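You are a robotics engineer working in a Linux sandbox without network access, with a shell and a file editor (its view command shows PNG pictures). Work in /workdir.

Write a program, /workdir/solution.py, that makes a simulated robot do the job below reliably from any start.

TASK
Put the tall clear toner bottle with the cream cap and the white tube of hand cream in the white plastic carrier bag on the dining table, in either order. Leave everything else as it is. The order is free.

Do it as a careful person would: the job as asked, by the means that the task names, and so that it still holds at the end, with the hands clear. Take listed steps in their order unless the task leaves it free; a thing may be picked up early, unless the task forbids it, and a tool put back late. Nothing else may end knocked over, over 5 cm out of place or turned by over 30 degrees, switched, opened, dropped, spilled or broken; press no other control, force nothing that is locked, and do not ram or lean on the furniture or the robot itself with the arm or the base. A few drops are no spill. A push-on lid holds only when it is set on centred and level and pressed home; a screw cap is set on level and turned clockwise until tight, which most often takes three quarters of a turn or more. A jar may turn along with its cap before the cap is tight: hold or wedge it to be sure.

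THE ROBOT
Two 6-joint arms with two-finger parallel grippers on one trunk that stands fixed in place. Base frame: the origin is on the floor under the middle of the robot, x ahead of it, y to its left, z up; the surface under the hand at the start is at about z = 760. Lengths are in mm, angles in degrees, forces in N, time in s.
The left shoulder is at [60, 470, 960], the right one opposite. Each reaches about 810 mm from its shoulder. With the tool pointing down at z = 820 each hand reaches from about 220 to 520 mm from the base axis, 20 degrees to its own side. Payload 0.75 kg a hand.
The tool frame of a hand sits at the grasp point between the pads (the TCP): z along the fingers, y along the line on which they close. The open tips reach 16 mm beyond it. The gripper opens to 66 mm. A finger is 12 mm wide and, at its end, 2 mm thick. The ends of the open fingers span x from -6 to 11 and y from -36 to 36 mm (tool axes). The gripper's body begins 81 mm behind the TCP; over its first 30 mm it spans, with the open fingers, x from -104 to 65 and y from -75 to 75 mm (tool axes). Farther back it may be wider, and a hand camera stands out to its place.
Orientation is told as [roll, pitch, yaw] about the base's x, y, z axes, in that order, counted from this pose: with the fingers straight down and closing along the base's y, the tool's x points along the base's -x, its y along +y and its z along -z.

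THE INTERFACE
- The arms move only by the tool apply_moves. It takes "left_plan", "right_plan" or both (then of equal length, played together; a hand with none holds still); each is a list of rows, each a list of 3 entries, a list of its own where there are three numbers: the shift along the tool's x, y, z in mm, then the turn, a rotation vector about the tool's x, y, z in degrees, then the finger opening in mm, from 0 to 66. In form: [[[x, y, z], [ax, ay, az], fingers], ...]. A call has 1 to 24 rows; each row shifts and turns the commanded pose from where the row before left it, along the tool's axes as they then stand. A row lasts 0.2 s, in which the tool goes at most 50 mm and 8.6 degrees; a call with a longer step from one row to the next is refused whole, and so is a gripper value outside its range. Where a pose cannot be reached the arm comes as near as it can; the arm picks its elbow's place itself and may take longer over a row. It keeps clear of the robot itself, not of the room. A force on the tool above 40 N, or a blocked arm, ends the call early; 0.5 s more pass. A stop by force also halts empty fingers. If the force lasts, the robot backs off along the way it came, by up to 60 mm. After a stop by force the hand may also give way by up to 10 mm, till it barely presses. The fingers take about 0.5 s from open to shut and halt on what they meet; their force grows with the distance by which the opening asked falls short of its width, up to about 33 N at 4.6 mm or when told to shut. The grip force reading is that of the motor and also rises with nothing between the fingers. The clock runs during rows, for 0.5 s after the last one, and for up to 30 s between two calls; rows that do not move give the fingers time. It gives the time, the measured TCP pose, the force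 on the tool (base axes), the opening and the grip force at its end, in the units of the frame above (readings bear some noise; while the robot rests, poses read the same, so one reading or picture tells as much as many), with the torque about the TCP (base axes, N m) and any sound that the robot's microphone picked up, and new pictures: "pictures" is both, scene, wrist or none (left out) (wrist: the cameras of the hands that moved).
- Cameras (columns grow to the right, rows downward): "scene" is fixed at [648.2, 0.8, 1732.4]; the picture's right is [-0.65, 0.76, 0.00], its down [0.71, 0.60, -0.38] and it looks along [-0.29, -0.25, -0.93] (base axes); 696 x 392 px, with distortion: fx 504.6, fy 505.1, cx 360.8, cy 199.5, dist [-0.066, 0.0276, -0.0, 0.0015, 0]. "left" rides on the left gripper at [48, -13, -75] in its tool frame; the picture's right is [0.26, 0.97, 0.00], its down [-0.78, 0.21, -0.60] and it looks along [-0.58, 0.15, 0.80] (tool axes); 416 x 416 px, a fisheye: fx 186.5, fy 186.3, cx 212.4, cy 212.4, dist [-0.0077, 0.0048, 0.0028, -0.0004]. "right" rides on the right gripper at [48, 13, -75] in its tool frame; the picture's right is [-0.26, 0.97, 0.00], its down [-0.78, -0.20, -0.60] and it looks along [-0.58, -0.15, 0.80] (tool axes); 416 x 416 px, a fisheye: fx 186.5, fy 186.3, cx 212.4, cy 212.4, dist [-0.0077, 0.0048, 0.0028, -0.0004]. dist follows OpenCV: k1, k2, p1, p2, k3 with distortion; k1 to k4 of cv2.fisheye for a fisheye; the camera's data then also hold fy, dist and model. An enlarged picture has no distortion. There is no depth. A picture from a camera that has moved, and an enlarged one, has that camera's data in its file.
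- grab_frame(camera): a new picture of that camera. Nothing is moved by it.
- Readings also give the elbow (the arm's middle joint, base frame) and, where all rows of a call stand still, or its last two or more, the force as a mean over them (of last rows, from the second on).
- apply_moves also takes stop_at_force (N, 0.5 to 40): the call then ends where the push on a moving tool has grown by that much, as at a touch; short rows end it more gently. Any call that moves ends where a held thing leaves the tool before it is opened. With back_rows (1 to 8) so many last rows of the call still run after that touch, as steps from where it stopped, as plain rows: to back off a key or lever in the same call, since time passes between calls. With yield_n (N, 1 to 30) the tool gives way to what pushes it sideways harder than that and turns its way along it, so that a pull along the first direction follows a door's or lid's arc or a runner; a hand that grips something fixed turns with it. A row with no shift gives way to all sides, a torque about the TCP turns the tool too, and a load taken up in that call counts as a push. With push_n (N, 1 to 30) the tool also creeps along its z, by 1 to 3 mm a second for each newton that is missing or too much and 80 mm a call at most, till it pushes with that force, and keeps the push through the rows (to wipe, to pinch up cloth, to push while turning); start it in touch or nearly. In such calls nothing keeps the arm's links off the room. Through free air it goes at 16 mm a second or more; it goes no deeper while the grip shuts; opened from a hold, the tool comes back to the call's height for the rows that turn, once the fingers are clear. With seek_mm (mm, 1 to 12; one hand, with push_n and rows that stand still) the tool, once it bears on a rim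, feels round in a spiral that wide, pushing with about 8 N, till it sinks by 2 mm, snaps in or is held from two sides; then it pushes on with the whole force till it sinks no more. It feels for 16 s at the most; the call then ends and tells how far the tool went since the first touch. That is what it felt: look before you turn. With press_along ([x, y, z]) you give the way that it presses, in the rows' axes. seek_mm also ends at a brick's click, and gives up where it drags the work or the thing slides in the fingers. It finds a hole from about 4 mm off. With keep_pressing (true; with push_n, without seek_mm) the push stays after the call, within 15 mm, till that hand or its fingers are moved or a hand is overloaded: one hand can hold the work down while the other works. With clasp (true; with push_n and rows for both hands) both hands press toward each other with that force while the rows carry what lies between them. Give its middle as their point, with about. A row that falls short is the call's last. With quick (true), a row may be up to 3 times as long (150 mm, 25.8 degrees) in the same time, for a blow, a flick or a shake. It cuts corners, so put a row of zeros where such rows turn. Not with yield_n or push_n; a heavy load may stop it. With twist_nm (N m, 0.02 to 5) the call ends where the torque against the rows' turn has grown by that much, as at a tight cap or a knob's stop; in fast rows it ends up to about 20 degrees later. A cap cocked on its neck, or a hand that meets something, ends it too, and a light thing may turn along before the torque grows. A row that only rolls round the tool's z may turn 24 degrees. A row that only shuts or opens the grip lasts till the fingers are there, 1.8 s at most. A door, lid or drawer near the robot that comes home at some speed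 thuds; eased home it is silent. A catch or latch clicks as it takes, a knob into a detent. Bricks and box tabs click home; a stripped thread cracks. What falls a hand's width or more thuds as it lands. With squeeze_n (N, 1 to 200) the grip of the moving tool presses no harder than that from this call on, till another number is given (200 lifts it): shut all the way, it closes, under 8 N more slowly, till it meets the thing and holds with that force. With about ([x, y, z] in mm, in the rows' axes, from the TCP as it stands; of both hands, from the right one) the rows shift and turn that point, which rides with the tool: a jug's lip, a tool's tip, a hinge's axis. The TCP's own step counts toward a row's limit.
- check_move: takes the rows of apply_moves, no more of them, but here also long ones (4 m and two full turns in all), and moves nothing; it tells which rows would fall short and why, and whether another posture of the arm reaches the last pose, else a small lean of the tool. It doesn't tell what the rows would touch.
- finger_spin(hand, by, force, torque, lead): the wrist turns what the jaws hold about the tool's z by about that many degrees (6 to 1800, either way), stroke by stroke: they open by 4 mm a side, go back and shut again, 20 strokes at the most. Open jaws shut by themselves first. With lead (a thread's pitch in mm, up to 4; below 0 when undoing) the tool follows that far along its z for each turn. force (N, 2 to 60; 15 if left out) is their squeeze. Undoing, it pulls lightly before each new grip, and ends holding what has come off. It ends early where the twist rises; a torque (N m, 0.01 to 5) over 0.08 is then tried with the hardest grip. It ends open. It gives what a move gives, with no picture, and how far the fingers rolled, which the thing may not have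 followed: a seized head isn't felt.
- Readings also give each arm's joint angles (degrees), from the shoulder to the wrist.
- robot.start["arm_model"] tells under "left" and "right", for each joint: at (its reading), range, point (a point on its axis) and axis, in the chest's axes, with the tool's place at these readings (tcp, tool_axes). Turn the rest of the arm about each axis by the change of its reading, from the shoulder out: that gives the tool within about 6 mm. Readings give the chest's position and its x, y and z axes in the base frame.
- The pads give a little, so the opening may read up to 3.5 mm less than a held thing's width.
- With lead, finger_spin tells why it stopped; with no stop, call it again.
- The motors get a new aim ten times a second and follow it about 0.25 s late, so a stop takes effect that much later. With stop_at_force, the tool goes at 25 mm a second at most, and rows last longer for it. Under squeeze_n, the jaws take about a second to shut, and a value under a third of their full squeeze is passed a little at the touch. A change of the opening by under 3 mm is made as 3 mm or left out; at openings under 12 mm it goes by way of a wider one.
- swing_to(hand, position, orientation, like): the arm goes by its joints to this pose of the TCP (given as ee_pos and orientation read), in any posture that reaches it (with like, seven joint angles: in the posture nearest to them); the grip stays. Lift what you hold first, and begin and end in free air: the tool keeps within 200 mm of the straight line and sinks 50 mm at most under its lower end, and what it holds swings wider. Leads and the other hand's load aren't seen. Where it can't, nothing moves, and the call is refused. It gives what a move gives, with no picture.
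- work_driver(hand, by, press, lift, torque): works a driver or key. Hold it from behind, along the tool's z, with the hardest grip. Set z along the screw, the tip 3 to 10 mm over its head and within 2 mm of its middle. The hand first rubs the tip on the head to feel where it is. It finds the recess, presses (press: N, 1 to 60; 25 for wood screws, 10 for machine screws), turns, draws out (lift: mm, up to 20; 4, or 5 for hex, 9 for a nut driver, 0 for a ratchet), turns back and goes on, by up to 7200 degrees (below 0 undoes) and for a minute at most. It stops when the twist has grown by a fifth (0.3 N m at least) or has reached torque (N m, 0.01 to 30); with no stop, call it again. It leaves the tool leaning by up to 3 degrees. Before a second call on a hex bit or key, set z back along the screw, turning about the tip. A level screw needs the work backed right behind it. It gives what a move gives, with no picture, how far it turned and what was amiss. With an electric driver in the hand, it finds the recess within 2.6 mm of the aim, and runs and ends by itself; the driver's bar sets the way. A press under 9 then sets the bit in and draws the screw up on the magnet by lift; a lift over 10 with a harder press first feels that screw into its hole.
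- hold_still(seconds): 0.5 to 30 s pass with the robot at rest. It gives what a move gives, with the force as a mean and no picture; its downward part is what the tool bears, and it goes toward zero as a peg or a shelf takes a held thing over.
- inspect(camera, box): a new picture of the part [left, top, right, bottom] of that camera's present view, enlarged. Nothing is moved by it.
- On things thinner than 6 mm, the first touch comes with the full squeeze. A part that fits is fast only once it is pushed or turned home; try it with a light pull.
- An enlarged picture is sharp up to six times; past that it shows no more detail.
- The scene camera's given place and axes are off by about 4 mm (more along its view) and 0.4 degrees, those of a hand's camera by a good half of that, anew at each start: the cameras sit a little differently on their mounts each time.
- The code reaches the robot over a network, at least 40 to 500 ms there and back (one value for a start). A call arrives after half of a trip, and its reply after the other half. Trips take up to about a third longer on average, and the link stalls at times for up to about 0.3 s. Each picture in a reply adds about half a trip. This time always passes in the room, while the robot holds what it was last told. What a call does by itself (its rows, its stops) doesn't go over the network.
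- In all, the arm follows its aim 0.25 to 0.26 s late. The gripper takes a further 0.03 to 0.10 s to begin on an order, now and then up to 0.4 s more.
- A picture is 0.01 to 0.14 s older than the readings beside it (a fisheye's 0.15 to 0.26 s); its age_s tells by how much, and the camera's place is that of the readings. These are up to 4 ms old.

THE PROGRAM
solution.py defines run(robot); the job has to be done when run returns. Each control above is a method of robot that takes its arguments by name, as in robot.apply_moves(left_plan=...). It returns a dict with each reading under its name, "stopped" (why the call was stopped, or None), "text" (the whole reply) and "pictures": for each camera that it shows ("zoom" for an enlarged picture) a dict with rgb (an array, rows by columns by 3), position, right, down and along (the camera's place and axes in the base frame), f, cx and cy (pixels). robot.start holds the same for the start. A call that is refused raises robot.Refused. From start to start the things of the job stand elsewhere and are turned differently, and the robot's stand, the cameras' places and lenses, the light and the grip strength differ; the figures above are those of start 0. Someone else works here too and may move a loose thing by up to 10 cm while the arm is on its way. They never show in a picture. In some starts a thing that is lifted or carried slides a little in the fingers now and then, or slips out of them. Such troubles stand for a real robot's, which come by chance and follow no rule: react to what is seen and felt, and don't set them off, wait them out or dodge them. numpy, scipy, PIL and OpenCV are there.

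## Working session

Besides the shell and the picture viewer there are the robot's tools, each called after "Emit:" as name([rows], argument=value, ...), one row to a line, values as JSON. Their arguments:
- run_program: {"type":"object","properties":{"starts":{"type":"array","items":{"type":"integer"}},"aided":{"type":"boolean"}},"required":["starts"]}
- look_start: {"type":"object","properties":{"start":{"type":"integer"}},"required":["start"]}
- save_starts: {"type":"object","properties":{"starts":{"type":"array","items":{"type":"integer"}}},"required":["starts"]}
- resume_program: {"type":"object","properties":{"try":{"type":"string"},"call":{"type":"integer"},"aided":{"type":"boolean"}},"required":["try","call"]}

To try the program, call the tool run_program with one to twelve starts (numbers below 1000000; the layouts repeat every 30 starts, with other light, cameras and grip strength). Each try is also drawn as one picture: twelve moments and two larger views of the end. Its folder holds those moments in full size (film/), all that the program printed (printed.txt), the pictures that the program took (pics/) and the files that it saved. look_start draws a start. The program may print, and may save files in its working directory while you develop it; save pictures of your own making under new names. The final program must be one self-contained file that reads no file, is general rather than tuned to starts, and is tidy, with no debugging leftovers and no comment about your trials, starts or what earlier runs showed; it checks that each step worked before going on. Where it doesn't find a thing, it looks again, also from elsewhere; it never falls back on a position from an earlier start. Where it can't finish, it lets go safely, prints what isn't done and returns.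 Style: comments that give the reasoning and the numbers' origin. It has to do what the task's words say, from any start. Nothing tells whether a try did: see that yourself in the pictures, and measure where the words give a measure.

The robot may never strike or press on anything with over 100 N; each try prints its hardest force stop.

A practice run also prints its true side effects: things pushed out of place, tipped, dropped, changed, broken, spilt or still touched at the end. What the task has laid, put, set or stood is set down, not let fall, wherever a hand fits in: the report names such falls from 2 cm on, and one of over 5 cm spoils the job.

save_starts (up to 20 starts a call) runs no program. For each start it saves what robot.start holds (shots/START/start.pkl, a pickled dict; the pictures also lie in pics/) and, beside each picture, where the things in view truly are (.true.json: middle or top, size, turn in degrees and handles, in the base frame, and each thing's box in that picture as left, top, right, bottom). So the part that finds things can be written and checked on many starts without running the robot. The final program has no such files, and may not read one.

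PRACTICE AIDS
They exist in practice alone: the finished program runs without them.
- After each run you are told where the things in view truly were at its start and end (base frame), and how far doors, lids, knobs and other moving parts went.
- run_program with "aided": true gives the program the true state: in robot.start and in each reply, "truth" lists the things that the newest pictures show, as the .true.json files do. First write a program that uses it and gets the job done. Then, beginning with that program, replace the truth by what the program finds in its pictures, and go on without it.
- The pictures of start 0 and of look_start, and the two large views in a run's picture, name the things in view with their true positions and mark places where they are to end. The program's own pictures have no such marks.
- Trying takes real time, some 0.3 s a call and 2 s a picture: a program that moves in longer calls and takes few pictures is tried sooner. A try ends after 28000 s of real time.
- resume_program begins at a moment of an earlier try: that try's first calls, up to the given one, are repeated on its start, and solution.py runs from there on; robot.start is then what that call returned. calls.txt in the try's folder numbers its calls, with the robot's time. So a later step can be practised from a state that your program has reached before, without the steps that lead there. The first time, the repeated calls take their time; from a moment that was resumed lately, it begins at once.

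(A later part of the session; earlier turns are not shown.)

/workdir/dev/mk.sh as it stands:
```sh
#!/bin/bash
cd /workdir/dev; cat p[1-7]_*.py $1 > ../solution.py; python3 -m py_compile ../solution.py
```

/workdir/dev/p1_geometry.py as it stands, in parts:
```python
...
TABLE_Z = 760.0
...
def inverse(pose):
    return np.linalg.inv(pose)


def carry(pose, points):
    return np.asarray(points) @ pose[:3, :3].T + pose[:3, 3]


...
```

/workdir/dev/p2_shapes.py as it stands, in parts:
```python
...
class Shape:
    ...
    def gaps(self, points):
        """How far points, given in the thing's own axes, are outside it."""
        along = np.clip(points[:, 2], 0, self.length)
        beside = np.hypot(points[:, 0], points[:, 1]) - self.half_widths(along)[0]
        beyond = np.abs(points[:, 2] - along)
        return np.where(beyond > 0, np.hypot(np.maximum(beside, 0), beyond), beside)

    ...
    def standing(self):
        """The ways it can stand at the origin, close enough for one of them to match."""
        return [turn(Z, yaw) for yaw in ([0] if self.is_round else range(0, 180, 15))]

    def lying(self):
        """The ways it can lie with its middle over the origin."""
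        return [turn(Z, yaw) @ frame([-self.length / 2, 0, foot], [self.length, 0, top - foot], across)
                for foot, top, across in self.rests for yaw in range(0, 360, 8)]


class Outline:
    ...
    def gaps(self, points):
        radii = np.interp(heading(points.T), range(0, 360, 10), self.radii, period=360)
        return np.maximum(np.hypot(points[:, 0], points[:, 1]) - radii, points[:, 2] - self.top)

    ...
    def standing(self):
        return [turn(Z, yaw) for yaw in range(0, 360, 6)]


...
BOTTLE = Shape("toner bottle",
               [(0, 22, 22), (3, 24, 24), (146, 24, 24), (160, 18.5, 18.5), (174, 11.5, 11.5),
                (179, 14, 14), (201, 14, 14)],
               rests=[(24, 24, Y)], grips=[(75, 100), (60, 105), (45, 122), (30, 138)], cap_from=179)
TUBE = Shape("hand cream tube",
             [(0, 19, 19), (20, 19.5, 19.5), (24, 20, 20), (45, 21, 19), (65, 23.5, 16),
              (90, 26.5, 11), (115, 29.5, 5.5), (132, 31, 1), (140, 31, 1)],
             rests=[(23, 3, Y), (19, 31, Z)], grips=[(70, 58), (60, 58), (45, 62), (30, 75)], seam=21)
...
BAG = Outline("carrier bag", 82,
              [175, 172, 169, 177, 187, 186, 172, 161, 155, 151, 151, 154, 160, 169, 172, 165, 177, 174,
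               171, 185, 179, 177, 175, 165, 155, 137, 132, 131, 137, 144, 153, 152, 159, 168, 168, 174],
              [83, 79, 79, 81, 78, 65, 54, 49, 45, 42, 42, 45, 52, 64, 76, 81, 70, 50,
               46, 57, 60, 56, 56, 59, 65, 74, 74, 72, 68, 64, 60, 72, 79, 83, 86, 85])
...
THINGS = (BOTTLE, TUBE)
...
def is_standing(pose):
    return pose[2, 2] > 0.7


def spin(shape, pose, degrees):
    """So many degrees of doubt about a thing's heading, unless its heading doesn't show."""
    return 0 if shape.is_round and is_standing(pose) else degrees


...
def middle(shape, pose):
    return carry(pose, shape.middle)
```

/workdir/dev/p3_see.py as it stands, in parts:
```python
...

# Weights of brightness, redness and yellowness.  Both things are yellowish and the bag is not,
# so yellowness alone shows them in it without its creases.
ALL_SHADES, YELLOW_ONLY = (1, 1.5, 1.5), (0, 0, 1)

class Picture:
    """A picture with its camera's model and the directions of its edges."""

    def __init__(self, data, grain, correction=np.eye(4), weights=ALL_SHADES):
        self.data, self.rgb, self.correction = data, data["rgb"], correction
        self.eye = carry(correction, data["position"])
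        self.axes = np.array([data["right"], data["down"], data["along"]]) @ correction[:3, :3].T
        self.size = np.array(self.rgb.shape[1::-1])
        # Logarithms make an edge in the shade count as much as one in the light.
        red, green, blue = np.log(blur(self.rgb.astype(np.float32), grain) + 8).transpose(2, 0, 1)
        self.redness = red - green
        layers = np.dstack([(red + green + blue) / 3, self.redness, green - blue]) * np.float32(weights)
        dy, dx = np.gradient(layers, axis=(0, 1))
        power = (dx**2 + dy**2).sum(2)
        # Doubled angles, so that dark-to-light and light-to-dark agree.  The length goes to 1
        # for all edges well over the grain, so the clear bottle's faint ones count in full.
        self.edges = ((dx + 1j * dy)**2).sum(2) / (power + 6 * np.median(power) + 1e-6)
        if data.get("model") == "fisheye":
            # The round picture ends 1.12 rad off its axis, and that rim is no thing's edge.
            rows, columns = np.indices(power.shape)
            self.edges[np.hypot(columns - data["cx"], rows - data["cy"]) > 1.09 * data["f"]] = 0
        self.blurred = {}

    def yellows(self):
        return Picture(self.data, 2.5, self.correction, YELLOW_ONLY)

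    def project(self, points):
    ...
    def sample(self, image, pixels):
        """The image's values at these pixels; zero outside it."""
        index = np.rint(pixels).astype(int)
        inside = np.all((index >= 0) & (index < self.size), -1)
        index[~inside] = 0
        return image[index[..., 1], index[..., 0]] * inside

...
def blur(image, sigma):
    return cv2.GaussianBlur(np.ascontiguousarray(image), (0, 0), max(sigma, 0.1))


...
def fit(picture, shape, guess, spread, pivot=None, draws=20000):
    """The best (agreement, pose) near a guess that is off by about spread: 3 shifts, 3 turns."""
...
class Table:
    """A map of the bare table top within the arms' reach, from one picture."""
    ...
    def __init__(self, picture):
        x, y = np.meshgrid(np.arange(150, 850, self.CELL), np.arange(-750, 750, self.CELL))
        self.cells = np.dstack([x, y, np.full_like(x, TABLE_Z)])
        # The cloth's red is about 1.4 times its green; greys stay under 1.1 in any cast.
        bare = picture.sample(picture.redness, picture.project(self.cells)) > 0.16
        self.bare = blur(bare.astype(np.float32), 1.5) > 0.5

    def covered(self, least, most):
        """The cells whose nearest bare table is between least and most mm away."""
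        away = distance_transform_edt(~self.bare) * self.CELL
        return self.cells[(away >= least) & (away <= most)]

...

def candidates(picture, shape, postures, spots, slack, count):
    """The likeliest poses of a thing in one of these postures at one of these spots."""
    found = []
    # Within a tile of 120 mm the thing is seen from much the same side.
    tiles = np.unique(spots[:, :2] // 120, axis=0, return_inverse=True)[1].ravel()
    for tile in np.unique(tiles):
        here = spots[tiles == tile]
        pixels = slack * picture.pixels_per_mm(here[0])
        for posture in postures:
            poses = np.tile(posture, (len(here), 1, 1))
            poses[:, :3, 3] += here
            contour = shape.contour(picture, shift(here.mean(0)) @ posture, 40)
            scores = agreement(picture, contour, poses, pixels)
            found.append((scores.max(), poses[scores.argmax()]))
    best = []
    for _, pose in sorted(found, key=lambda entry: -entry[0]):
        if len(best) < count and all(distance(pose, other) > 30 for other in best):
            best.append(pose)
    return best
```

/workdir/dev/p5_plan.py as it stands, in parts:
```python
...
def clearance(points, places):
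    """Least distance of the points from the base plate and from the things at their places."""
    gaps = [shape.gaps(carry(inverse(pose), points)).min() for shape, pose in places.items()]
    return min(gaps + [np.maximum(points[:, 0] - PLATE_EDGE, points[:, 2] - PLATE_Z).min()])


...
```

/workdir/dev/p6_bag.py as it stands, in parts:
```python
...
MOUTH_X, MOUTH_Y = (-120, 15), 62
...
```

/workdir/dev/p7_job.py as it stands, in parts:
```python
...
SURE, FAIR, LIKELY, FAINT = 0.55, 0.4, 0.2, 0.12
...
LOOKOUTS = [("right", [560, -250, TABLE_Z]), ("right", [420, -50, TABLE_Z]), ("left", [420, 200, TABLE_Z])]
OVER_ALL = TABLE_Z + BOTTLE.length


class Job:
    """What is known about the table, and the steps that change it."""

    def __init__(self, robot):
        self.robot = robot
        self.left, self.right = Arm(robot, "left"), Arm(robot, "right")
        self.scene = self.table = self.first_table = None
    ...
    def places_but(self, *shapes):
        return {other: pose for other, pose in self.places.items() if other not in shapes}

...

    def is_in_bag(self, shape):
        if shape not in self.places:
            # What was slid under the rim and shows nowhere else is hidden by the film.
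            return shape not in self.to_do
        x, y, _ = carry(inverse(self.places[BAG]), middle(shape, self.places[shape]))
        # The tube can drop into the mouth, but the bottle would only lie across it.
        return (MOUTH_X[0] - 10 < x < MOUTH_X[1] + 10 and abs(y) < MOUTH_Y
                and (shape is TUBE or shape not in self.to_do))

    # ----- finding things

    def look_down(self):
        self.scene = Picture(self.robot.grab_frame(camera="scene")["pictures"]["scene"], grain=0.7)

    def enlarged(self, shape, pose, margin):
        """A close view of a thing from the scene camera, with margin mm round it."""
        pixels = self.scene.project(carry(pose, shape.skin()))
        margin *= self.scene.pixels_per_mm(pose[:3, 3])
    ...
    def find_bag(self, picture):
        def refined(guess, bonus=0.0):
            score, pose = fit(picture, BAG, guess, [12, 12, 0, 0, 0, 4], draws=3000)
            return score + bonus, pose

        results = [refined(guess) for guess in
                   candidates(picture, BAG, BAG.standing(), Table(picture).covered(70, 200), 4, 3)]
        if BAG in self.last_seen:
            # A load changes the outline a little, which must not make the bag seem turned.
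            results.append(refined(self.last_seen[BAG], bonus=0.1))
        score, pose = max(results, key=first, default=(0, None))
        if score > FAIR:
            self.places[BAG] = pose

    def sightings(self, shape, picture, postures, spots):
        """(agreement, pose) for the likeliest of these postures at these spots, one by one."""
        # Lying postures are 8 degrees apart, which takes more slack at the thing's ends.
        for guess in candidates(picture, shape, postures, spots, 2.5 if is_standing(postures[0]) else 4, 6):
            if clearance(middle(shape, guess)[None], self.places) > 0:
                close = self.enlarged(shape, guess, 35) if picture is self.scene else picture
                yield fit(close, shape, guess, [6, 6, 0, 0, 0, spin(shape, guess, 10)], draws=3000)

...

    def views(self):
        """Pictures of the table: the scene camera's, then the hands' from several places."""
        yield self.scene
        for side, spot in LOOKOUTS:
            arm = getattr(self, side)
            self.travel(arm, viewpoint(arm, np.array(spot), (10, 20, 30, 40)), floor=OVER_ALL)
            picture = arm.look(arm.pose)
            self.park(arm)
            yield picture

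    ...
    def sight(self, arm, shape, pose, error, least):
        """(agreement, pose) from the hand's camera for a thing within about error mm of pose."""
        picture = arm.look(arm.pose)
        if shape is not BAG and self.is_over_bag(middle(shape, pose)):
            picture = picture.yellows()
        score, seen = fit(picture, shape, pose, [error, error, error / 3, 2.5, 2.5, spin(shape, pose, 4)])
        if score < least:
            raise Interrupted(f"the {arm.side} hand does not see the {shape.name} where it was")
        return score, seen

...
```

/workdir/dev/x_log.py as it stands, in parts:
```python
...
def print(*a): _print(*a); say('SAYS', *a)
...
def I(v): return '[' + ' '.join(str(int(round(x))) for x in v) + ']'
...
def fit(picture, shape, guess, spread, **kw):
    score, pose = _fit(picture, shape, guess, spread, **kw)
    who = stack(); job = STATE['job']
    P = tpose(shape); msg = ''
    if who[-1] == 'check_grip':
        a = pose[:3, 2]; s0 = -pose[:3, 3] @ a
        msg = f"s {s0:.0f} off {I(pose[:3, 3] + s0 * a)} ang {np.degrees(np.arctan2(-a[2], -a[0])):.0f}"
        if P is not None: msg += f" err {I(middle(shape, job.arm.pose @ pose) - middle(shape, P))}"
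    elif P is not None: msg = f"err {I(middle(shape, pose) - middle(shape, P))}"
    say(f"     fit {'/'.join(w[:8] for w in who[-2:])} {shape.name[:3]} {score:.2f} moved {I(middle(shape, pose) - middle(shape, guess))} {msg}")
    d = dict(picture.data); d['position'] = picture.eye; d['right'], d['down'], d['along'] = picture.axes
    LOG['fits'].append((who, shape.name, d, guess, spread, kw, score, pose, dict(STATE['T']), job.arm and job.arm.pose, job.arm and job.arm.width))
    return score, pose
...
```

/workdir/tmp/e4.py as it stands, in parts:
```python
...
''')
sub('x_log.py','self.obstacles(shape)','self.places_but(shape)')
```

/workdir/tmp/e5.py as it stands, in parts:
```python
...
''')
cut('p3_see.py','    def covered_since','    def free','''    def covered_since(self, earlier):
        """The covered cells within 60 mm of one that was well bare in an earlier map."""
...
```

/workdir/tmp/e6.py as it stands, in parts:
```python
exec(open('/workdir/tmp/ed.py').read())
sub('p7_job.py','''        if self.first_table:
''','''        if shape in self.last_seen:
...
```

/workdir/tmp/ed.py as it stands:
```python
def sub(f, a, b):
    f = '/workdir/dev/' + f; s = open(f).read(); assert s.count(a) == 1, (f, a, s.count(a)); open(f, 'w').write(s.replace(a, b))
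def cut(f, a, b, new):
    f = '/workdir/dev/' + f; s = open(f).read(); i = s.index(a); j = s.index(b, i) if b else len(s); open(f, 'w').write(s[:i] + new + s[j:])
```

View /workdir/tmp/a.png

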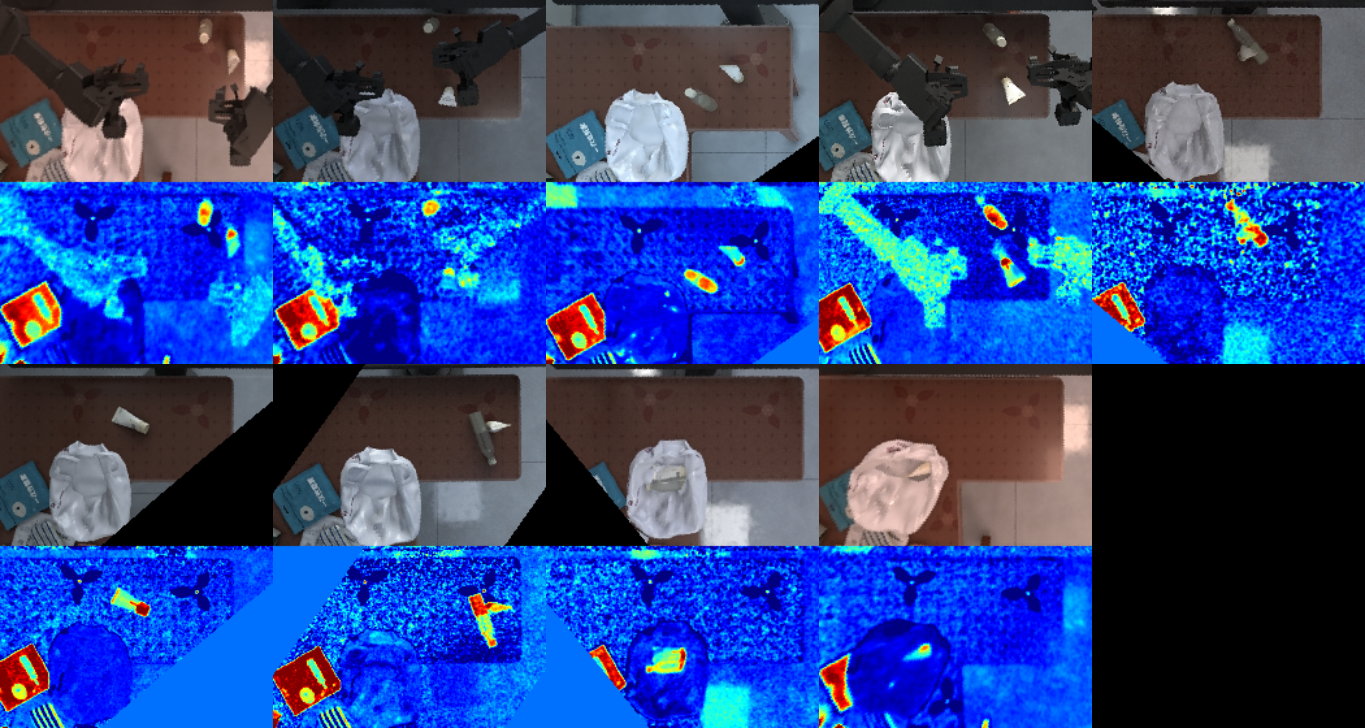

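```bash
cd /workdir; cat > tmp/e7.py <<'P'
exec(open('/workdir/tmp/ed.py').read())
cut('p3_see.py','# Weights of brightness','class Picture','''# Mixes of brightness, redness and yellowness.  The table cloth is half as yellow as it is red,
# so CREAM is blind to it as it is to the bag and its creases, and shows the yellowish things.
ALL_SHADES, CREAM = np.diag([1, 1.5, 1.5]), np.array([[0], [-0.5], [1]])


''')
sub('p3_see.py','''        self.redness = red - green
        layers = np.dstack([(red + green + blue) / 3, self.redness, green - blue]) * np.float32(weights)
        dy, dx = np.gradient(layers, axis=(0, 1))
''','''        self.shades = np.dstack([(red + green + blue) / 3, red - green, green - blue])
        dy, dx = np.gradient(self.shades @ np.float32(weights), axis=(0, 1))
''')
sub('p3_see.py','''    def yellows(self):
        return Picture(self.data, 2.5, self.correction, YELLOW_ONLY)
''','''    def creams(self):
        return Picture(self.data, 2.5, self.correction, CREAM)

    def tint(self, shape, pose):
        """How much more cream-coloured than the rest it is along a thing's axis."""
        cream = (self.shades @ CREAM)[..., 0]
        axis = carry(pose, np.linspace(0.1, 0.9, 40)[:, None] * Z * shape.length)
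        return self.sample(cream - np.median(cream), self.project(axis)).mean()
''')
cut('p3_see.py','        # The cloth\'s red','def candidates','''        # Greys fill over a quarter of a picture and give its colour cast; the cloth is 0.37 redder.
        redness = picture.shades[..., 1] - np.percentile(picture.shades[..., 1], 25)
        redness = blur(picture.sample(redness, picture.project(self.cells)), 1.5)
        self.bare = redness > 0.2
        # Either thing hides the cloth, is not blue, and stands within 700 mm of a shoulder.
        self.suspect = (self.within(15, ~self.bare) & self.within(90, self.bare)
                        & ~self.within(30, redness < -0.2) & (np.hypot(x - 60, np.abs(y) - 470) < 700))

    def within(self, mm, mask):
        return (distance_transform_edt(~mask) * self.CELL <= mm) & mask.any()

    def covered_since(self, earlier):
        """A mask of the table near cells that were well bare in an earlier map and are not now."""
        return self.within(60, ~self.bare & ~earlier.within(10, ~earlier.bare))

    def free(self, mm):
        """The cells that have nothing but bare table within so many mm."""
        return self.cells[distance_transform_edt(np.pad(self.bare, 1))[1:-1, 1:-1] * self.CELL >= mm]


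''')
cut('p7_job.py','    def is_in_bag','    # ----- finding','''    def is_in_bag(self, shape):
        laid = shape not in self.to_do
        if shape not in self.places:
            # What was slid under the rim and shows nowhere else is hidden by the film.
            return laid
        x, y, _ = carry(inverse(self.places[BAG]), middle(shape, self.places[shape]))
        outside = max(MOUTH_X[0] - x, x - MOUTH_X[1], abs(y) - MOUTH_Y)
        # A laid thing may reach well under the rim.  Of things that fell, the tube can drop into
        # the mouth, but the bottle would only lie across it.
        return outside < 45 if laid else shape is TUBE and outside < 0

''')
sub('p7_job.py','''        results = [refined(guess) for guess in
                   candidates(picture, BAG, BAG.standing(), Table(picture).covered(70, 200), 4, 3)]
''','''        # The bag's middle is at least 130 mm from its edge, and may be seen askew.
        table = Table(picture)
        spots = table.cells[table.within(200, table.bare) & ~table.within(70, table.bare)]
        results = [refined(guess) for guess in candidates(picture, BAG, BAG.standing(), spots, 4, 3)]
''')
cut('p7_job.py','    def sightings','    def views','''    def likely_spots(self, shape):
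        """Once a thing has been seen, it can only be there or where the table has changed."""
        mask = self.table.suspect.copy()
        if shape in self.last_seen:
            away = np.linalg.norm((self.table.cells - self.last_seen[shape][:3, 3])[..., :2], axis=2)
            mask &= self.table.covered_since(self.first_table) | (away < 25)
        spots = self.table.cells[mask]
        for other, pose in self.places.items():
            spots = spots[other.gaps(carry(inverse(pose), spots)) > (0 if other is BAG else 25)]
        return spots

    def sightings(self, shape, picture, postures):
        """(agreement, pose, tint) for the likeliest of these postures on the table, one by one."""
        # Lying postures are 8 degrees apart, which takes more slack at the thing's ends.
        slack = 2.5 if is_standing(postures[0]) else 4
        for guess in candidates(picture, shape, postures, self.likely_spots(shape), slack, 5):
            close = self.enlarged(shape, guess, 35) if picture is self.scene else picture
            score, pose = fit(close, shape, guess, [6, 6, 0, 0, 0, spin(shape, guess, 10)], draws=3000)
            yield score, pose, close.tint(shape, pose)

    def find_upright(self, shape, picture):
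        for score, pose, tint in self.sightings(shape, picture, shape.standing()):
            if score > SURE and tint > 0:
                return pose
        return None

    def find_anyhow(self, shape, picture):
        return best_sighting([*self.sightings(shape, picture, shape.standing()),
                              *self.sightings(shape, picture, shape.lying())])

    def find_on_bag(self, shape, picture):
        bag = self.places[BAG]
        close = (self.enlarged(BAG, bag, 10) if picture is self.scene else picture).creams()
        spots = self.table.cells.reshape(-1, 3)
        spots = spots[BAG.gaps(carry(inverse(bag), spots)) < 0]
        fits = [fit(close, shape, guess, [6, 6, 4, 0, 0, 8], draws=2000)
                for guess in candidates(close, shape, shape.lying(), spots, 3, 4)]
        return best_sighting((score, pose, close.tint(shape, pose)) for score, pose in fits
                             if clearance(middle(shape, pose)[None], self.places_but(BAG)) > 0)

    def search(self, picture):
        """Look in a picture for the things that are still missing, first where they should be."""
        laid = [shape for shape in THINGS if shape not in self.to_do]
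        for find, shapes in ((self.find_upright, self.to_do), (self.find_on_bag, laid),
                             (self.find_anyhow, self.to_do + laid), (self.find_on_bag, self.to_do)):
            for shape in shapes:
                pose = None if shape in self.places else find(shape, picture)
                if pose is not None:
                    self.places[shape] = pose

''')
sub('p7_job.py','picture.yellows()','picture.creams()')
sub('p7_job.py','''OVER_ALL = TABLE_Z + BOTTLE.length

''','''OVER_ALL = TABLE_Z + BOTTLE.length


def best_sighting(sightings):
    """The pose of the best fair match that has the things' colour: a tint of 0.05 to 0.15."""
    score, pose, _ = max((entry for entry in sightings if entry[2] > 0.03), key=first, default=(0, 0, 0))
    return pose if score > FAIR else None

''')
sub('x_log.py','''{I(middle(shape, pose) - middle(shape, guess))} {msg}")''','''{I(middle(shape, pose) - middle(shape, guess))} {msg}" + (f" at {I(middle(shape, pose)[:2])} tint {picture.tint(shape, pose):.3f}" if 'search' in who else ''))''')
P
python3 tmp/e7.py; bash dev/mk.sh x_log.py; cat > tmp/t8.py <<'P'
exec(open('/workdir/tmp/lib.py').read())
# tint of true and false fits in the logs
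for f in sorted(glob.glob('runs/01[89]_start*/log.pkl')+glob.glob('runs/020*/log.pkl')):
    L=pickle.load(open(f,'rb')); out={}
    for who,name,d,guess,spread,kw,score,pose,T,_,_ in L['fits']:
        if 'search' not in who or score<0.4: continue
        sh=BOTTLE if name.startswith('ton') else TUBE
        kind='bag' if 'find_in_bag' in who else 'st' if is_standing(pose) else 'ly'
        key=(name[:3],kind,'W' if d.get('model')=='fisheye' else 'S',*(np.round(middle(sh,pose)[:2]/40).astype(int)*40).tolist())
        if key not in out or out[key][0]<score: out[key]=(score,d,sh,pose)
    print(f[5:-8],' | '.join('%s %s %s %d %d: %.2f %.3f'%(*k,v[0],Picture(v[1],1.5).tint(v[2],v[3])) for k,v in out.items())[:900])
P
python3 tmp/t8.py
```

```text
018_start16 ton st S 400 80: 0.67 0.115 | han st S 520 120: 0.77 0.099 | ton st S 400 120: 0.64 0.112 | ton bag S 600 -240: 0.60 0.047 | han st S 560 120: 0.78 0.085 | han st S 480 40: 0.61 0.100 | ton bag S 600 -200: 0.58 0.040 | han bag S 560 -240: 0.59 0.080 | han bag S 640 -240: 0.41 0.057 | han bag S 480 -280: 0.41 -0.008
018_start2 ton st S 320 -40: 0.74 0.112 | han st S 400 200: 0.73 0.046 | han st S 440 80: 0.73 0.039 | ton bag S 640 -200: 0.57 0.038 | han bag S 560 -200: 0.45 0.067 | han bag S 480 -240: 0.43 -0.008
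018_start25 ton st S 240 120: 0.76 0.122 | han st S 440 0: 0.83 0.083 | ton bag S 600 -160: 0.63 0.055 | ton bag S 600 -240: 0.45 0.053 | han bag S 520 -200: 0.67 0.086 | han bag S 600 -200: 0.54 0.073
018_start4 ton st S 560 0: 0.81 0.112 | han st S 440 80: 0.80 0.058 | ton bag S 640 -240: 0.63 0.049 | ton bag S 680 -280: 0.45 0.045 | ton bag S 640 -280: 0.43 0.044 | han bag S 560 -240: 0.73 0.086 | han bag S 640 -240: 0.48 0.056 | han bag S 600 -240: 0.43 0.003
018_start7 ton st S 280 40: 0.74 0.106 | han st S 360 -80: 0.77 0.060 | han st S 720 -440: 0.44 -0.006 | ton ly S 320 -80: 0.54 0.095 | ton ly S 200 -280: 0.43 0.010 | ton ly W 640 -520: 0.44 0.118 | han st S 480 -40: 0.80 0.061 | ton ly S 280 -40: 0.63 0.100 | han st S 440 -120: 0.71 0.059 | han st S 520 0: 0.72 0.053 | han st S 440 -80: 0.73 0.060 | han st S 560 0: 0.71 0.052
018_start9 ton st S 440 40: 0.77 0.121 | han st S 400 160: 0.70 0.074 | ton bag S 600 -200: 0.60 0.052 | ton bag S 600 -280: 0.41 0.058 | ton bag S 640 -200: 0.59 0.045 | han bag S 560 -200: 0.54 0.080 | han bag S 640 -240: 0.45 0.063 | han bag S 560 -240: 0.44 0.083
019_start0 ton st S 400 0: 0.83 0.110 | han st S 400 -120: 0.92 0.051 | ton st W 640 80: 0.48 0.020 | ton st W 520 -80: 0.46 0.010 | ton st W 600 120: 0.42 -0.003 | han ly S 360 -160: 0.80 0.095 | han ly S 400 -120: 0.62 0.102 | ton st W 840 -200: 0.41 0.008 | ton st W 640 120: 0.45 -0.008 | ton ly W 440 -120: 0.43 0.011 | ton ly W 320 -120: 0.44 0.023 | ton ly W 400 -120: 0.42 0.042 | ton ly W 400 -200: 0.42 0.009 | ton ly W 400 -160: 0.42 0.010 | ton st W 680 80: 0.47 0.023 | ton ly W 400 -40: 0.44 0.041 | ton st W 560 -120: 0.40 0.008 | ton ly W 360 -80: 0.40 0.053
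019_start5 ton st S 400 -80: 0.82 0.115 | han st S 440 80: 0.88 0.051 | ton ly S 320 -40: 0.77 0.088 | ton ly S 360 0: 0.42 0.075 | ton bag S 600 -200: 0.47 0.045 | ton bag S 600 -280: 0.42 0.046 | han st S 440 0: 0.83 0.047 | ton bag S 600 -240: 0.64 0.049 | ton bag S 640 -280: 0.40 0.047 | han bag S 600 -240: 0.53 0.045 | han bag S 560 -240: 0.52 -0.006
019_start9 ton st S 440 40: 0.77 0.121 | han st S 400 160: 0.79 0.086 | han st S 400 200: 0.64 0.062 | ton ly S 440 160: 0.76 0.087 | ton ly S 560 160: 0.41 -0.034 | ton ly S 440 120: 0.76 0.093 | ton ly S 480 80: 0.79 0.096 | han st S 280 40: 0.71 0.050 | ton st S 480 -40: 0.75 0.123 | ton bag S 600 -200: 0.58 0.045 | han bag S 560 -200: 0.54 0.083 | han bag S 640 -240: 0.47 0.063 | han bag S 600 -240: 0.42 0.056
020_start101 han st W 640 -80: 0.47 0.003 | han st W 760 -360: 0.45 0.003 | han st W 560 -480: 0.48 0.105 | han st W 840 -400: 0.45 0.011 | han st W 840 80: 0.41 0.026 | ton ly W 600 360: 0.43 0.005 | ton ly W 640 -440: 0.46 0.102 | ton ly W 840 -400: 0.43 0.002 | han st W 680 280: 0.42 0.019 | han ly W 840 320: 0.56 0.010 | han ly W 600 -560: 0.50 0.085 | han ly W 760 -680: 0.51 0.061 | han ly W 760 -720: 0.48 0.045 | han ly W 840 -360: 0.56 -0.009 | han ly W 560 -520: 0.49 0.073 | ton st S 240 160: 0.89 0.108 | han st S 360 240: 0.92 0.052 | ton st S 800 0: 0.41 0.067 | han st S 440 80: 0.93 0.059 | han bag S 680 -200: 0.46 0.002 | han bag S 720 -240: 0.43 -0.001 | han bag S 640 -160: 0.44 0.005 | han bag S 760 -240: 0.44 0.007 | han st S 800 0: 0.71 0.092 | han st S 840 0: 0.70 0.089
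020_start106 ton st S 400 120: 0.88 0.102 | han st S 520 120: 0.88 0.037 | ton bag S 600 -200: 0.57 0.057 | han st S 480 40: 0.76 0.030 | han bag S 520 -200: 0.62 0.095 | han bag S 560 -200: 0.50 0.020
020_start111 ton st S 360 120: 0.81 0.125 | han st S 360 240: 0.87 0.084 | ton bag S 600 -280: 0.42 0.040 | ton bag S 600 -200: 0.44 0.047 | han st S 440 80: 0.85 0.089 | ton bag S 640 -200: 0.61 0.055 | han bag S 640 -280: 0.50 0.081 | han bag S 560 -240: 0.60 0.083 | han bag S 480 -280: 0.40 -0.060 | han bag S 600 -240: 0.40 0.043
020_start113 ton st S 400 120: 0.66 0.109 | han st S 480 -40: 0.81 0.067 | ton bag S 600 -280: 0.57 0.047 | ton bag S 640 -280: 0.61 0.044 | ton bag S 520 -320: 0.41 -0.007 | han bag S 560 -280: 0.60 0.072 | han bag S 640 -320: 0.49 0.061
020_start115 ton st S 240 120: 0.85 0.109 | han st S 440 0: 0.85 0.052 | ton bag S 600 -160: 0.59 0.045 | ton bag S 640 -200: 0.41 0.046 | han bag S 560 -200: 0.65 0.071 | han bag S 640 -200: 0.49 0.062
020_start117 ton st S 360 40: 0.78 0.115 | han st S 360 200: 0.80 0.069 | ton bag S 600 -280: 0.49 0.052 | ton bag S 640 -280: 0.60 0.046 | han bag S 560 -280: 0.63 0.096 | han bag S 640 -280: 0.54 0.057
020_start118 ton st S 280 0: 0.81 0.119 | han st S 440 120: 0.84 0.065 | ton bag S 600 -160: 0.62 0.051 | han bag S 640 -200: 0.42 0.064 | han bag S 640 -320: 0.43 -0.039 | han bag S 480 -200: 0.42 -0.035 | han bag S 560 -160: 0.43 0.076
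020_start119 ton st S 320 -120: 0.68 0.112 | han st S 520 40: 0.83 0.085 | ton bag S 600 -240: 0.59 0.037 | han st S 520 80: 0.71 0.083 | han bag S 640 -280: 0.45 0.075 | han st S 560 -480: 0.40 0.120
020_start120 ton st S 400 0: 0.82 0.127 | han st S 440 -160: 0.90 0.089 | ton bag S 600 -280: 0.66 0.048 | ton bag S 640 -280: 0.57 0.044 | han bag S 560 -280: 0.51 0.081 | han bag S 640 -280: 0.46 0.068
020_start122 ton st S 320 -40: 0.87 0.114 | han st S 400 200: 0.79 0.089 | ton bag S 600 -200: 0.65 0.050 | ton bag S 600 -240: 0.65 0.049 | han st S 480 40: 0.75 0.084 | ton bag S 640 -200: 0.61 0.041 | han bag S 560 -240: 0.62 0.087 | han bag S 640 -240: 0.48 0.065
```

```bash
cd /workdir; ls; ls dev tmp runs | head -150; wc -l dev/*.py solution.py
```

```text
__pycache__
dev
pics
runs
shots
solution.py
start0
tmp
dev:
core0.py
mk.sh
p1_geometry.py
p2_shapes.py
p3_see.py
p4_arm.py
p5_plan.py
p6_bag.py
p7_job.py
x_drop.py
x_exp.py
x_log.py
x_swing.py

runs:
002_start1
004_start0
005_start0
005_start10
005_start12
005_start13
005_start14
005_start18
005_start22
005_start23
005_start24
005_start4
005_start6
005_start8
006_start5
007_start5
008_start5
009_start10
009_start17
009_start7
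010_start10
010_start17
010_start5
010_start7
011_start12
011_start17
011_start7
012_start17
013_start17
014_start15
014_start17
014_start20
014_start7
015_start11
015_start15
015_start17
015_start20
015_start4
015_start7
016_start20
017_start16
017_start19
017_start2
017_start21
017_start25
017_start26
017_start27
017_start28
017_start3
017_start4
017_start7
017_start9
018_start16
018_start2
018_start25
018_start4
018_start7
018_start9
019_start0
019_start5
019_start9
020_start101
020_start106
020_start111
020_start113
020_start115
020_start117
020_start118
020_start119
020_start120
020_start122

tmp:
V.pkl
a.png
b.png
bag.png
bag1.py
bag2.py
bagC.npy
bagC2.npy
bottle.png
c1.py
c2.py
e1.py
e2.py
e3.py
e4.py
e5.py
e6.py
e7.py
ed.py
f1.py
f2.py
g1.py
g2.py
g3.py
g4.out
g4.py
g5.py
g6.py
inhand.pkl
kin0.py
lg.sh
lib.py
lq.sh
m1.py
mont.py
mouth.png
ov.py
ov0.png
ov1.png
ov2.png
ov3.png
prof.py
s1.out
s1.py
slip.py
t1.py
t2.py
t3.py
t4.py
t5.py
t6.py
t7.py
t8.py
tb.py
tri.py
tube.png
v1.py
v10.py
v11.py
v2.py
v3.py
   119 dev/core0.py
    95 dev/p1_geometry.py
   140 dev/p2_shapes.py
   190 dev/p3_see.py
   203 dev/p4_arm.py
   145 dev/p5_plan.py
    35 dev/p6_bag.py
   458 dev/p7_job.py
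    15 dev/x_drop.py
    16 dev/x_exp.py
    79 dev/x_log.py
    19 dev/x_swing.py
  1345 solution.py
  2859 total
```

```bash
cd /workdir; cat dev/p1_geometry.py dev/p2_shapes.py
```

```text
"""Put the toner bottle and the tube of hand cream into the carrier bag.

The bag lies slumped on the table, and its mouth is shorter than either thing.  Each thing is
therefore gripped from the side, slid foot first under the rim and laid flat on the bag's floor.
Only the right hand reaches the bag; what it cannot grip is first moved along the table.

Lengths are in mm and angles in degrees; a pose is a 4 x 4 matrix in the base frame.
"""
from contextlib import suppress
from itertools import product

import cv2
import numpy as np
from scipy.ndimage import distance_transform_edt
from scipy.optimize import least_squares
from scipy.spatial import cKDTree
from scipy.spatial.transform import Rotation

TABLE_Z = 760.0
X, Y, Z = np.eye(3)


# ---------------------------------------------------------------------------------- poses

def shift(*offset):
    pose = np.eye(4)
    pose[:3, 3] = np.hstack(offset)
    return pose


def turn(axis, degrees):
    pose = np.eye(4)
    pose[:3, :3] = cv2.Rodrigues(unit(axis) * np.radians(degrees))[0]
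    return pose


def unit(vector):
    return np.asarray(vector, float) / np.linalg.norm(vector)


def inverse(pose):
    return np.linalg.inv(pose)


def carry(pose, points):
    return np.asarray(points) @ pose[:3, :3].T + pose[:3, 3]


def heading(vector):
    return np.degrees(np.arctan2(vector[1], vector[0]))


def wrap(degrees):
    return (degrees + 180) % 360 - 180


def turn_between(a, b):
    """Rotation vector in degrees that takes pose a to pose b, in the axes of a."""
    return Rotation.from_matrix(a[:3, :3].T @ b[:3, :3]).as_rotvec(degrees=True)


def distance(a, b):
    return np.linalg.norm(a[:3, 3] - b[:3, 3])


def blend(a, b, share):
    """The pose that share of the way from a to b, on a straight line and turning evenly."""
    pose = a.copy()
    pose[:3, :3] = a[:3, :3] @ cv2.Rodrigues(np.radians(turn_between(a, b)) * share)[0]
    pose[:3, 3] += share * (b[:3, 3] - a[:3, 3])
    return pose


def line(a, b, step):
    """The poses after a up to b, at most step mm and step / 4 degrees (8 at most) apart."""
    angle = np.linalg.norm(turn_between(a, b))
    count = int(max(distance(a, b) / step, angle / min(step / 4, 8))) + 1
    return [blend(a, b, (i + 1) / count) for i in range(count)]


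def backed(pose, by):
    return pose @ shift(0, 0, -by)


def raised(pose, by):
    return shift(0, 0, by) @ pose


def frame(origin, z_axis, x_hint):
    """The pose with this z axis whose x axis comes nearest to x_hint."""
    z_axis = unit(z_axis)
    y_axis = unit(np.cross(z_axis, x_hint))
    pose = shift(origin)
    pose[:3, :3] = np.column_stack([np.cross(y_axis, z_axis), y_axis, z_axis])
    return pose


# --------------------------------------------------------------------------------- shapes

class Shape:
    """A thing as oval sections (height, half width along x, along y) over its foot's middle."""

    def __init__(self, name, sections, rests, grips, cap_from=None, seam=None):
        self.name, self.rests, self.grips, self.seam = name, rests, grips, seam
        self.sections = np.array(sections, float)
        self.length = self.sections[-1, 0]
        self.middle = Z * self.length / 2
        self.is_round = np.allclose(self.sections[:, 1], self.sections[:, 2])
        heights = np.union1d(self.sections[:, 0], np.arange(0, self.length, 8))
        self.parts = [(self.rings(heights, 36), 1.0)]
        if cap_from:
            # An opaque cap shows its own outline even in front of the clear body.
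            self.parts.append((self.rings(np.linspace(cap_from, self.length, 4), 36), 0.3))

    def half_widths(self, heights):
        return [np.interp(heights, self.sections[:, 0], self.sections[:, i]) for i in (1, 2)]

    def rings(self, heights, count):
        """Points of the surface: one ring of count points for each height."""
        heights = np.asarray(heights, float)
        a, b = self.half_widths(heights)
        angles = np.linspace(0, 2 * np.pi, count, endpoint=False)
        return np.dstack([np.outer(a, np.cos(angles)), np.outer(b, np.sin(angles)),
                          np.outer(heights, np.ones(count))])

    def skin(self):
        return self.rings(np.linspace(0, self.length, 9), 8).reshape(-1, 3)

    def gaps(self, points):
        """How far points, given in the thing's own axes, are outside it."""
        along = np.clip(points[:, 2], 0, self.length)
        beside = np.hypot(points[:, 0], points[:, 1]) - self.half_widths(along)[0]
        beyond = np.abs(points[:, 2] - along)
        return np.where(beyond > 0, np.hypot(np.maximum(beside, 0), beyond), beside)

    def misfit(self, height, opening):
        """By how much the fingers' opening disagrees with a grip at about that height."""
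        wide, narrow = self.half_widths(height + np.array([-10, 0, 10]))
        # Pads and thing give by up to 6 mm.
        return max(0, opening - 2 * wide.max(), 2 * narrow.min() - 6 - opening)

    def contour(self, picture, pose, count):
        lines = [outline(picture, rings, pose, int(count * share)) for rings, share in self.parts]
        if self.seam:
            # The groove round a cap shows where it is seen within 60 degrees of square on.
            ring, normals = loop(picture, self.rings([self.seam], count // 2)[0], pose)
            shows = ring[:, :2] @ unit(carry(inverse(pose), picture.eye) - Z * self.seam)[:2] > ring[0, 0] / 2
            lines.append((ring[shows], normals[shows]))
        return [np.concatenate(column) for column in zip(*lines)]

    def standing(self):
        """The ways it can stand at the origin, close enough for one of them to match."""
        return [turn(Z, yaw) for yaw in ([0] if self.is_round else range(0, 180, 15))]

    def lying(self):
        """The ways it can lie with its middle over the origin."""
        return [turn(Z, yaw) @ frame([-self.length / 2, 0, foot], [self.length, 0, top - foot], across)
                for foot, top, across in self.rests for yaw in range(0, 360, 8)]


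class Outline:
    """A slumped thing as its widest loop: radius and height for every 10 degrees round it."""

    is_round = False

    def __init__(self, name, top, radii, heights):
        self.name, self.top, self.radii = name, top, radii
        angles = np.radians(np.arange(0, 360, 5))
        radii, heights = (np.interp(angles, angles[::2], values, period=2 * np.pi)
                          for values in (radii, heights))
        self.rim = np.column_stack([radii * np.cos(angles), radii * np.sin(angles), heights])
        self.middle = Z * heights.mean()

    def skin(self):
        return self.rim

    def gaps(self, points):
        radii = np.interp(heading(points.T), range(0, 360, 10), self.radii, period=360)
        return np.maximum(np.hypot(points[:, 0], points[:, 1]) - radii, points[:, 2] - self.top)

    def contour(self, picture, pose, count):
        return loop(picture, self.rim, pose)

    def standing(self):
        return [turn(Z, yaw) for yaw in range(0, 360, 6)]


# The sections are the things' sizes, as measured in enlarged pictures.
# rests: how high the ends of its axis are when it lies, and where its x axis then points;
#   the tube lies on a tapering face or on its edge.
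# grips: the angle between fingers and axis, and the height over the foot, best first.  A level
#   grip near the middle holds best; steeper ones go higher, so that the hand clears the top.
BOTTLE = Shape("toner bottle",
               [(0, 22, 22), (3, 24, 24), (146, 24, 24), (160, 18.5, 18.5), (174, 11.5, 11.5),
                (179, 14, 14), (201, 14, 14)],
               rests=[(24, 24, Y)], grips=[(75, 100), (60, 105), (45, 122), (30, 138)], cap_from=179)
TUBE = Shape("hand cream tube",
             [(0, 19, 19), (20, 19.5, 19.5), (24, 20, 20), (45, 21, 19), (65, 23.5, 16),
              (90, 26.5, 11), (115, 29.5, 5.5), (132, 31, 1), (140, 31, 1)],
             rests=[(23, 3, Y), (19, 31, Z)], grips=[(70, 58), (60, 58), (45, 62), (30, 75)], seam=21)
# The slumped bag's outline round its middle, likewise measured; its film stands 82 mm high.
BAG = Outline("carrier bag", 82,
              [175, 172, 169, 177, 187, 186, 172, 161, 155, 151, 151, 154, 160, 169, 172, 165, 177, 174,
               171, 185, 179, 177, 175, 165, 155, 137, 132, 131, 137, 144, 153, 152, 159, 168, 168, 174],
              [83, 79, 79, 81, 78, 65, 54, 49, 45, 42, 42, 45, 52, 64, 76, 81, 70, 50,
               46, 57, 60, 56, 56, 59, 65, 74, 74, 72, 68, 64, 60, 72, 79, 83, 86, 85])


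# The bottle goes first: a tube in the mouth would pull the rim down and lie in its way.
THINGS = (BOTTLE, TUBE)
# Near the gripper's most, in N; both things are capped and take it without harm.
SQUEEZE = 30


def is_standing(pose):
    return pose[2, 2] > 0.7


def spin(shape, pose, degrees):
    """So many degrees of doubt about a thing's heading, unless its heading doesn't show."""
    return 0 if shape.is_round and is_standing(pose) else degrees


def centred(held):
    """A thing's pose in tool axes once the closing fingers have drawn it into their middle."""
    return frame(held[:3, 3] * [1, 0, 1], held[:3, 2] * [1, 0, 1], held[:3, 0])


def grip_height(held):
    """How far over its foot a thing is gripped, given its pose in tool axes."""
    return -held[:3, 3] @ held[:3, 2]


def middle(shape, pose):
    return carry(pose, shape.middle)
```

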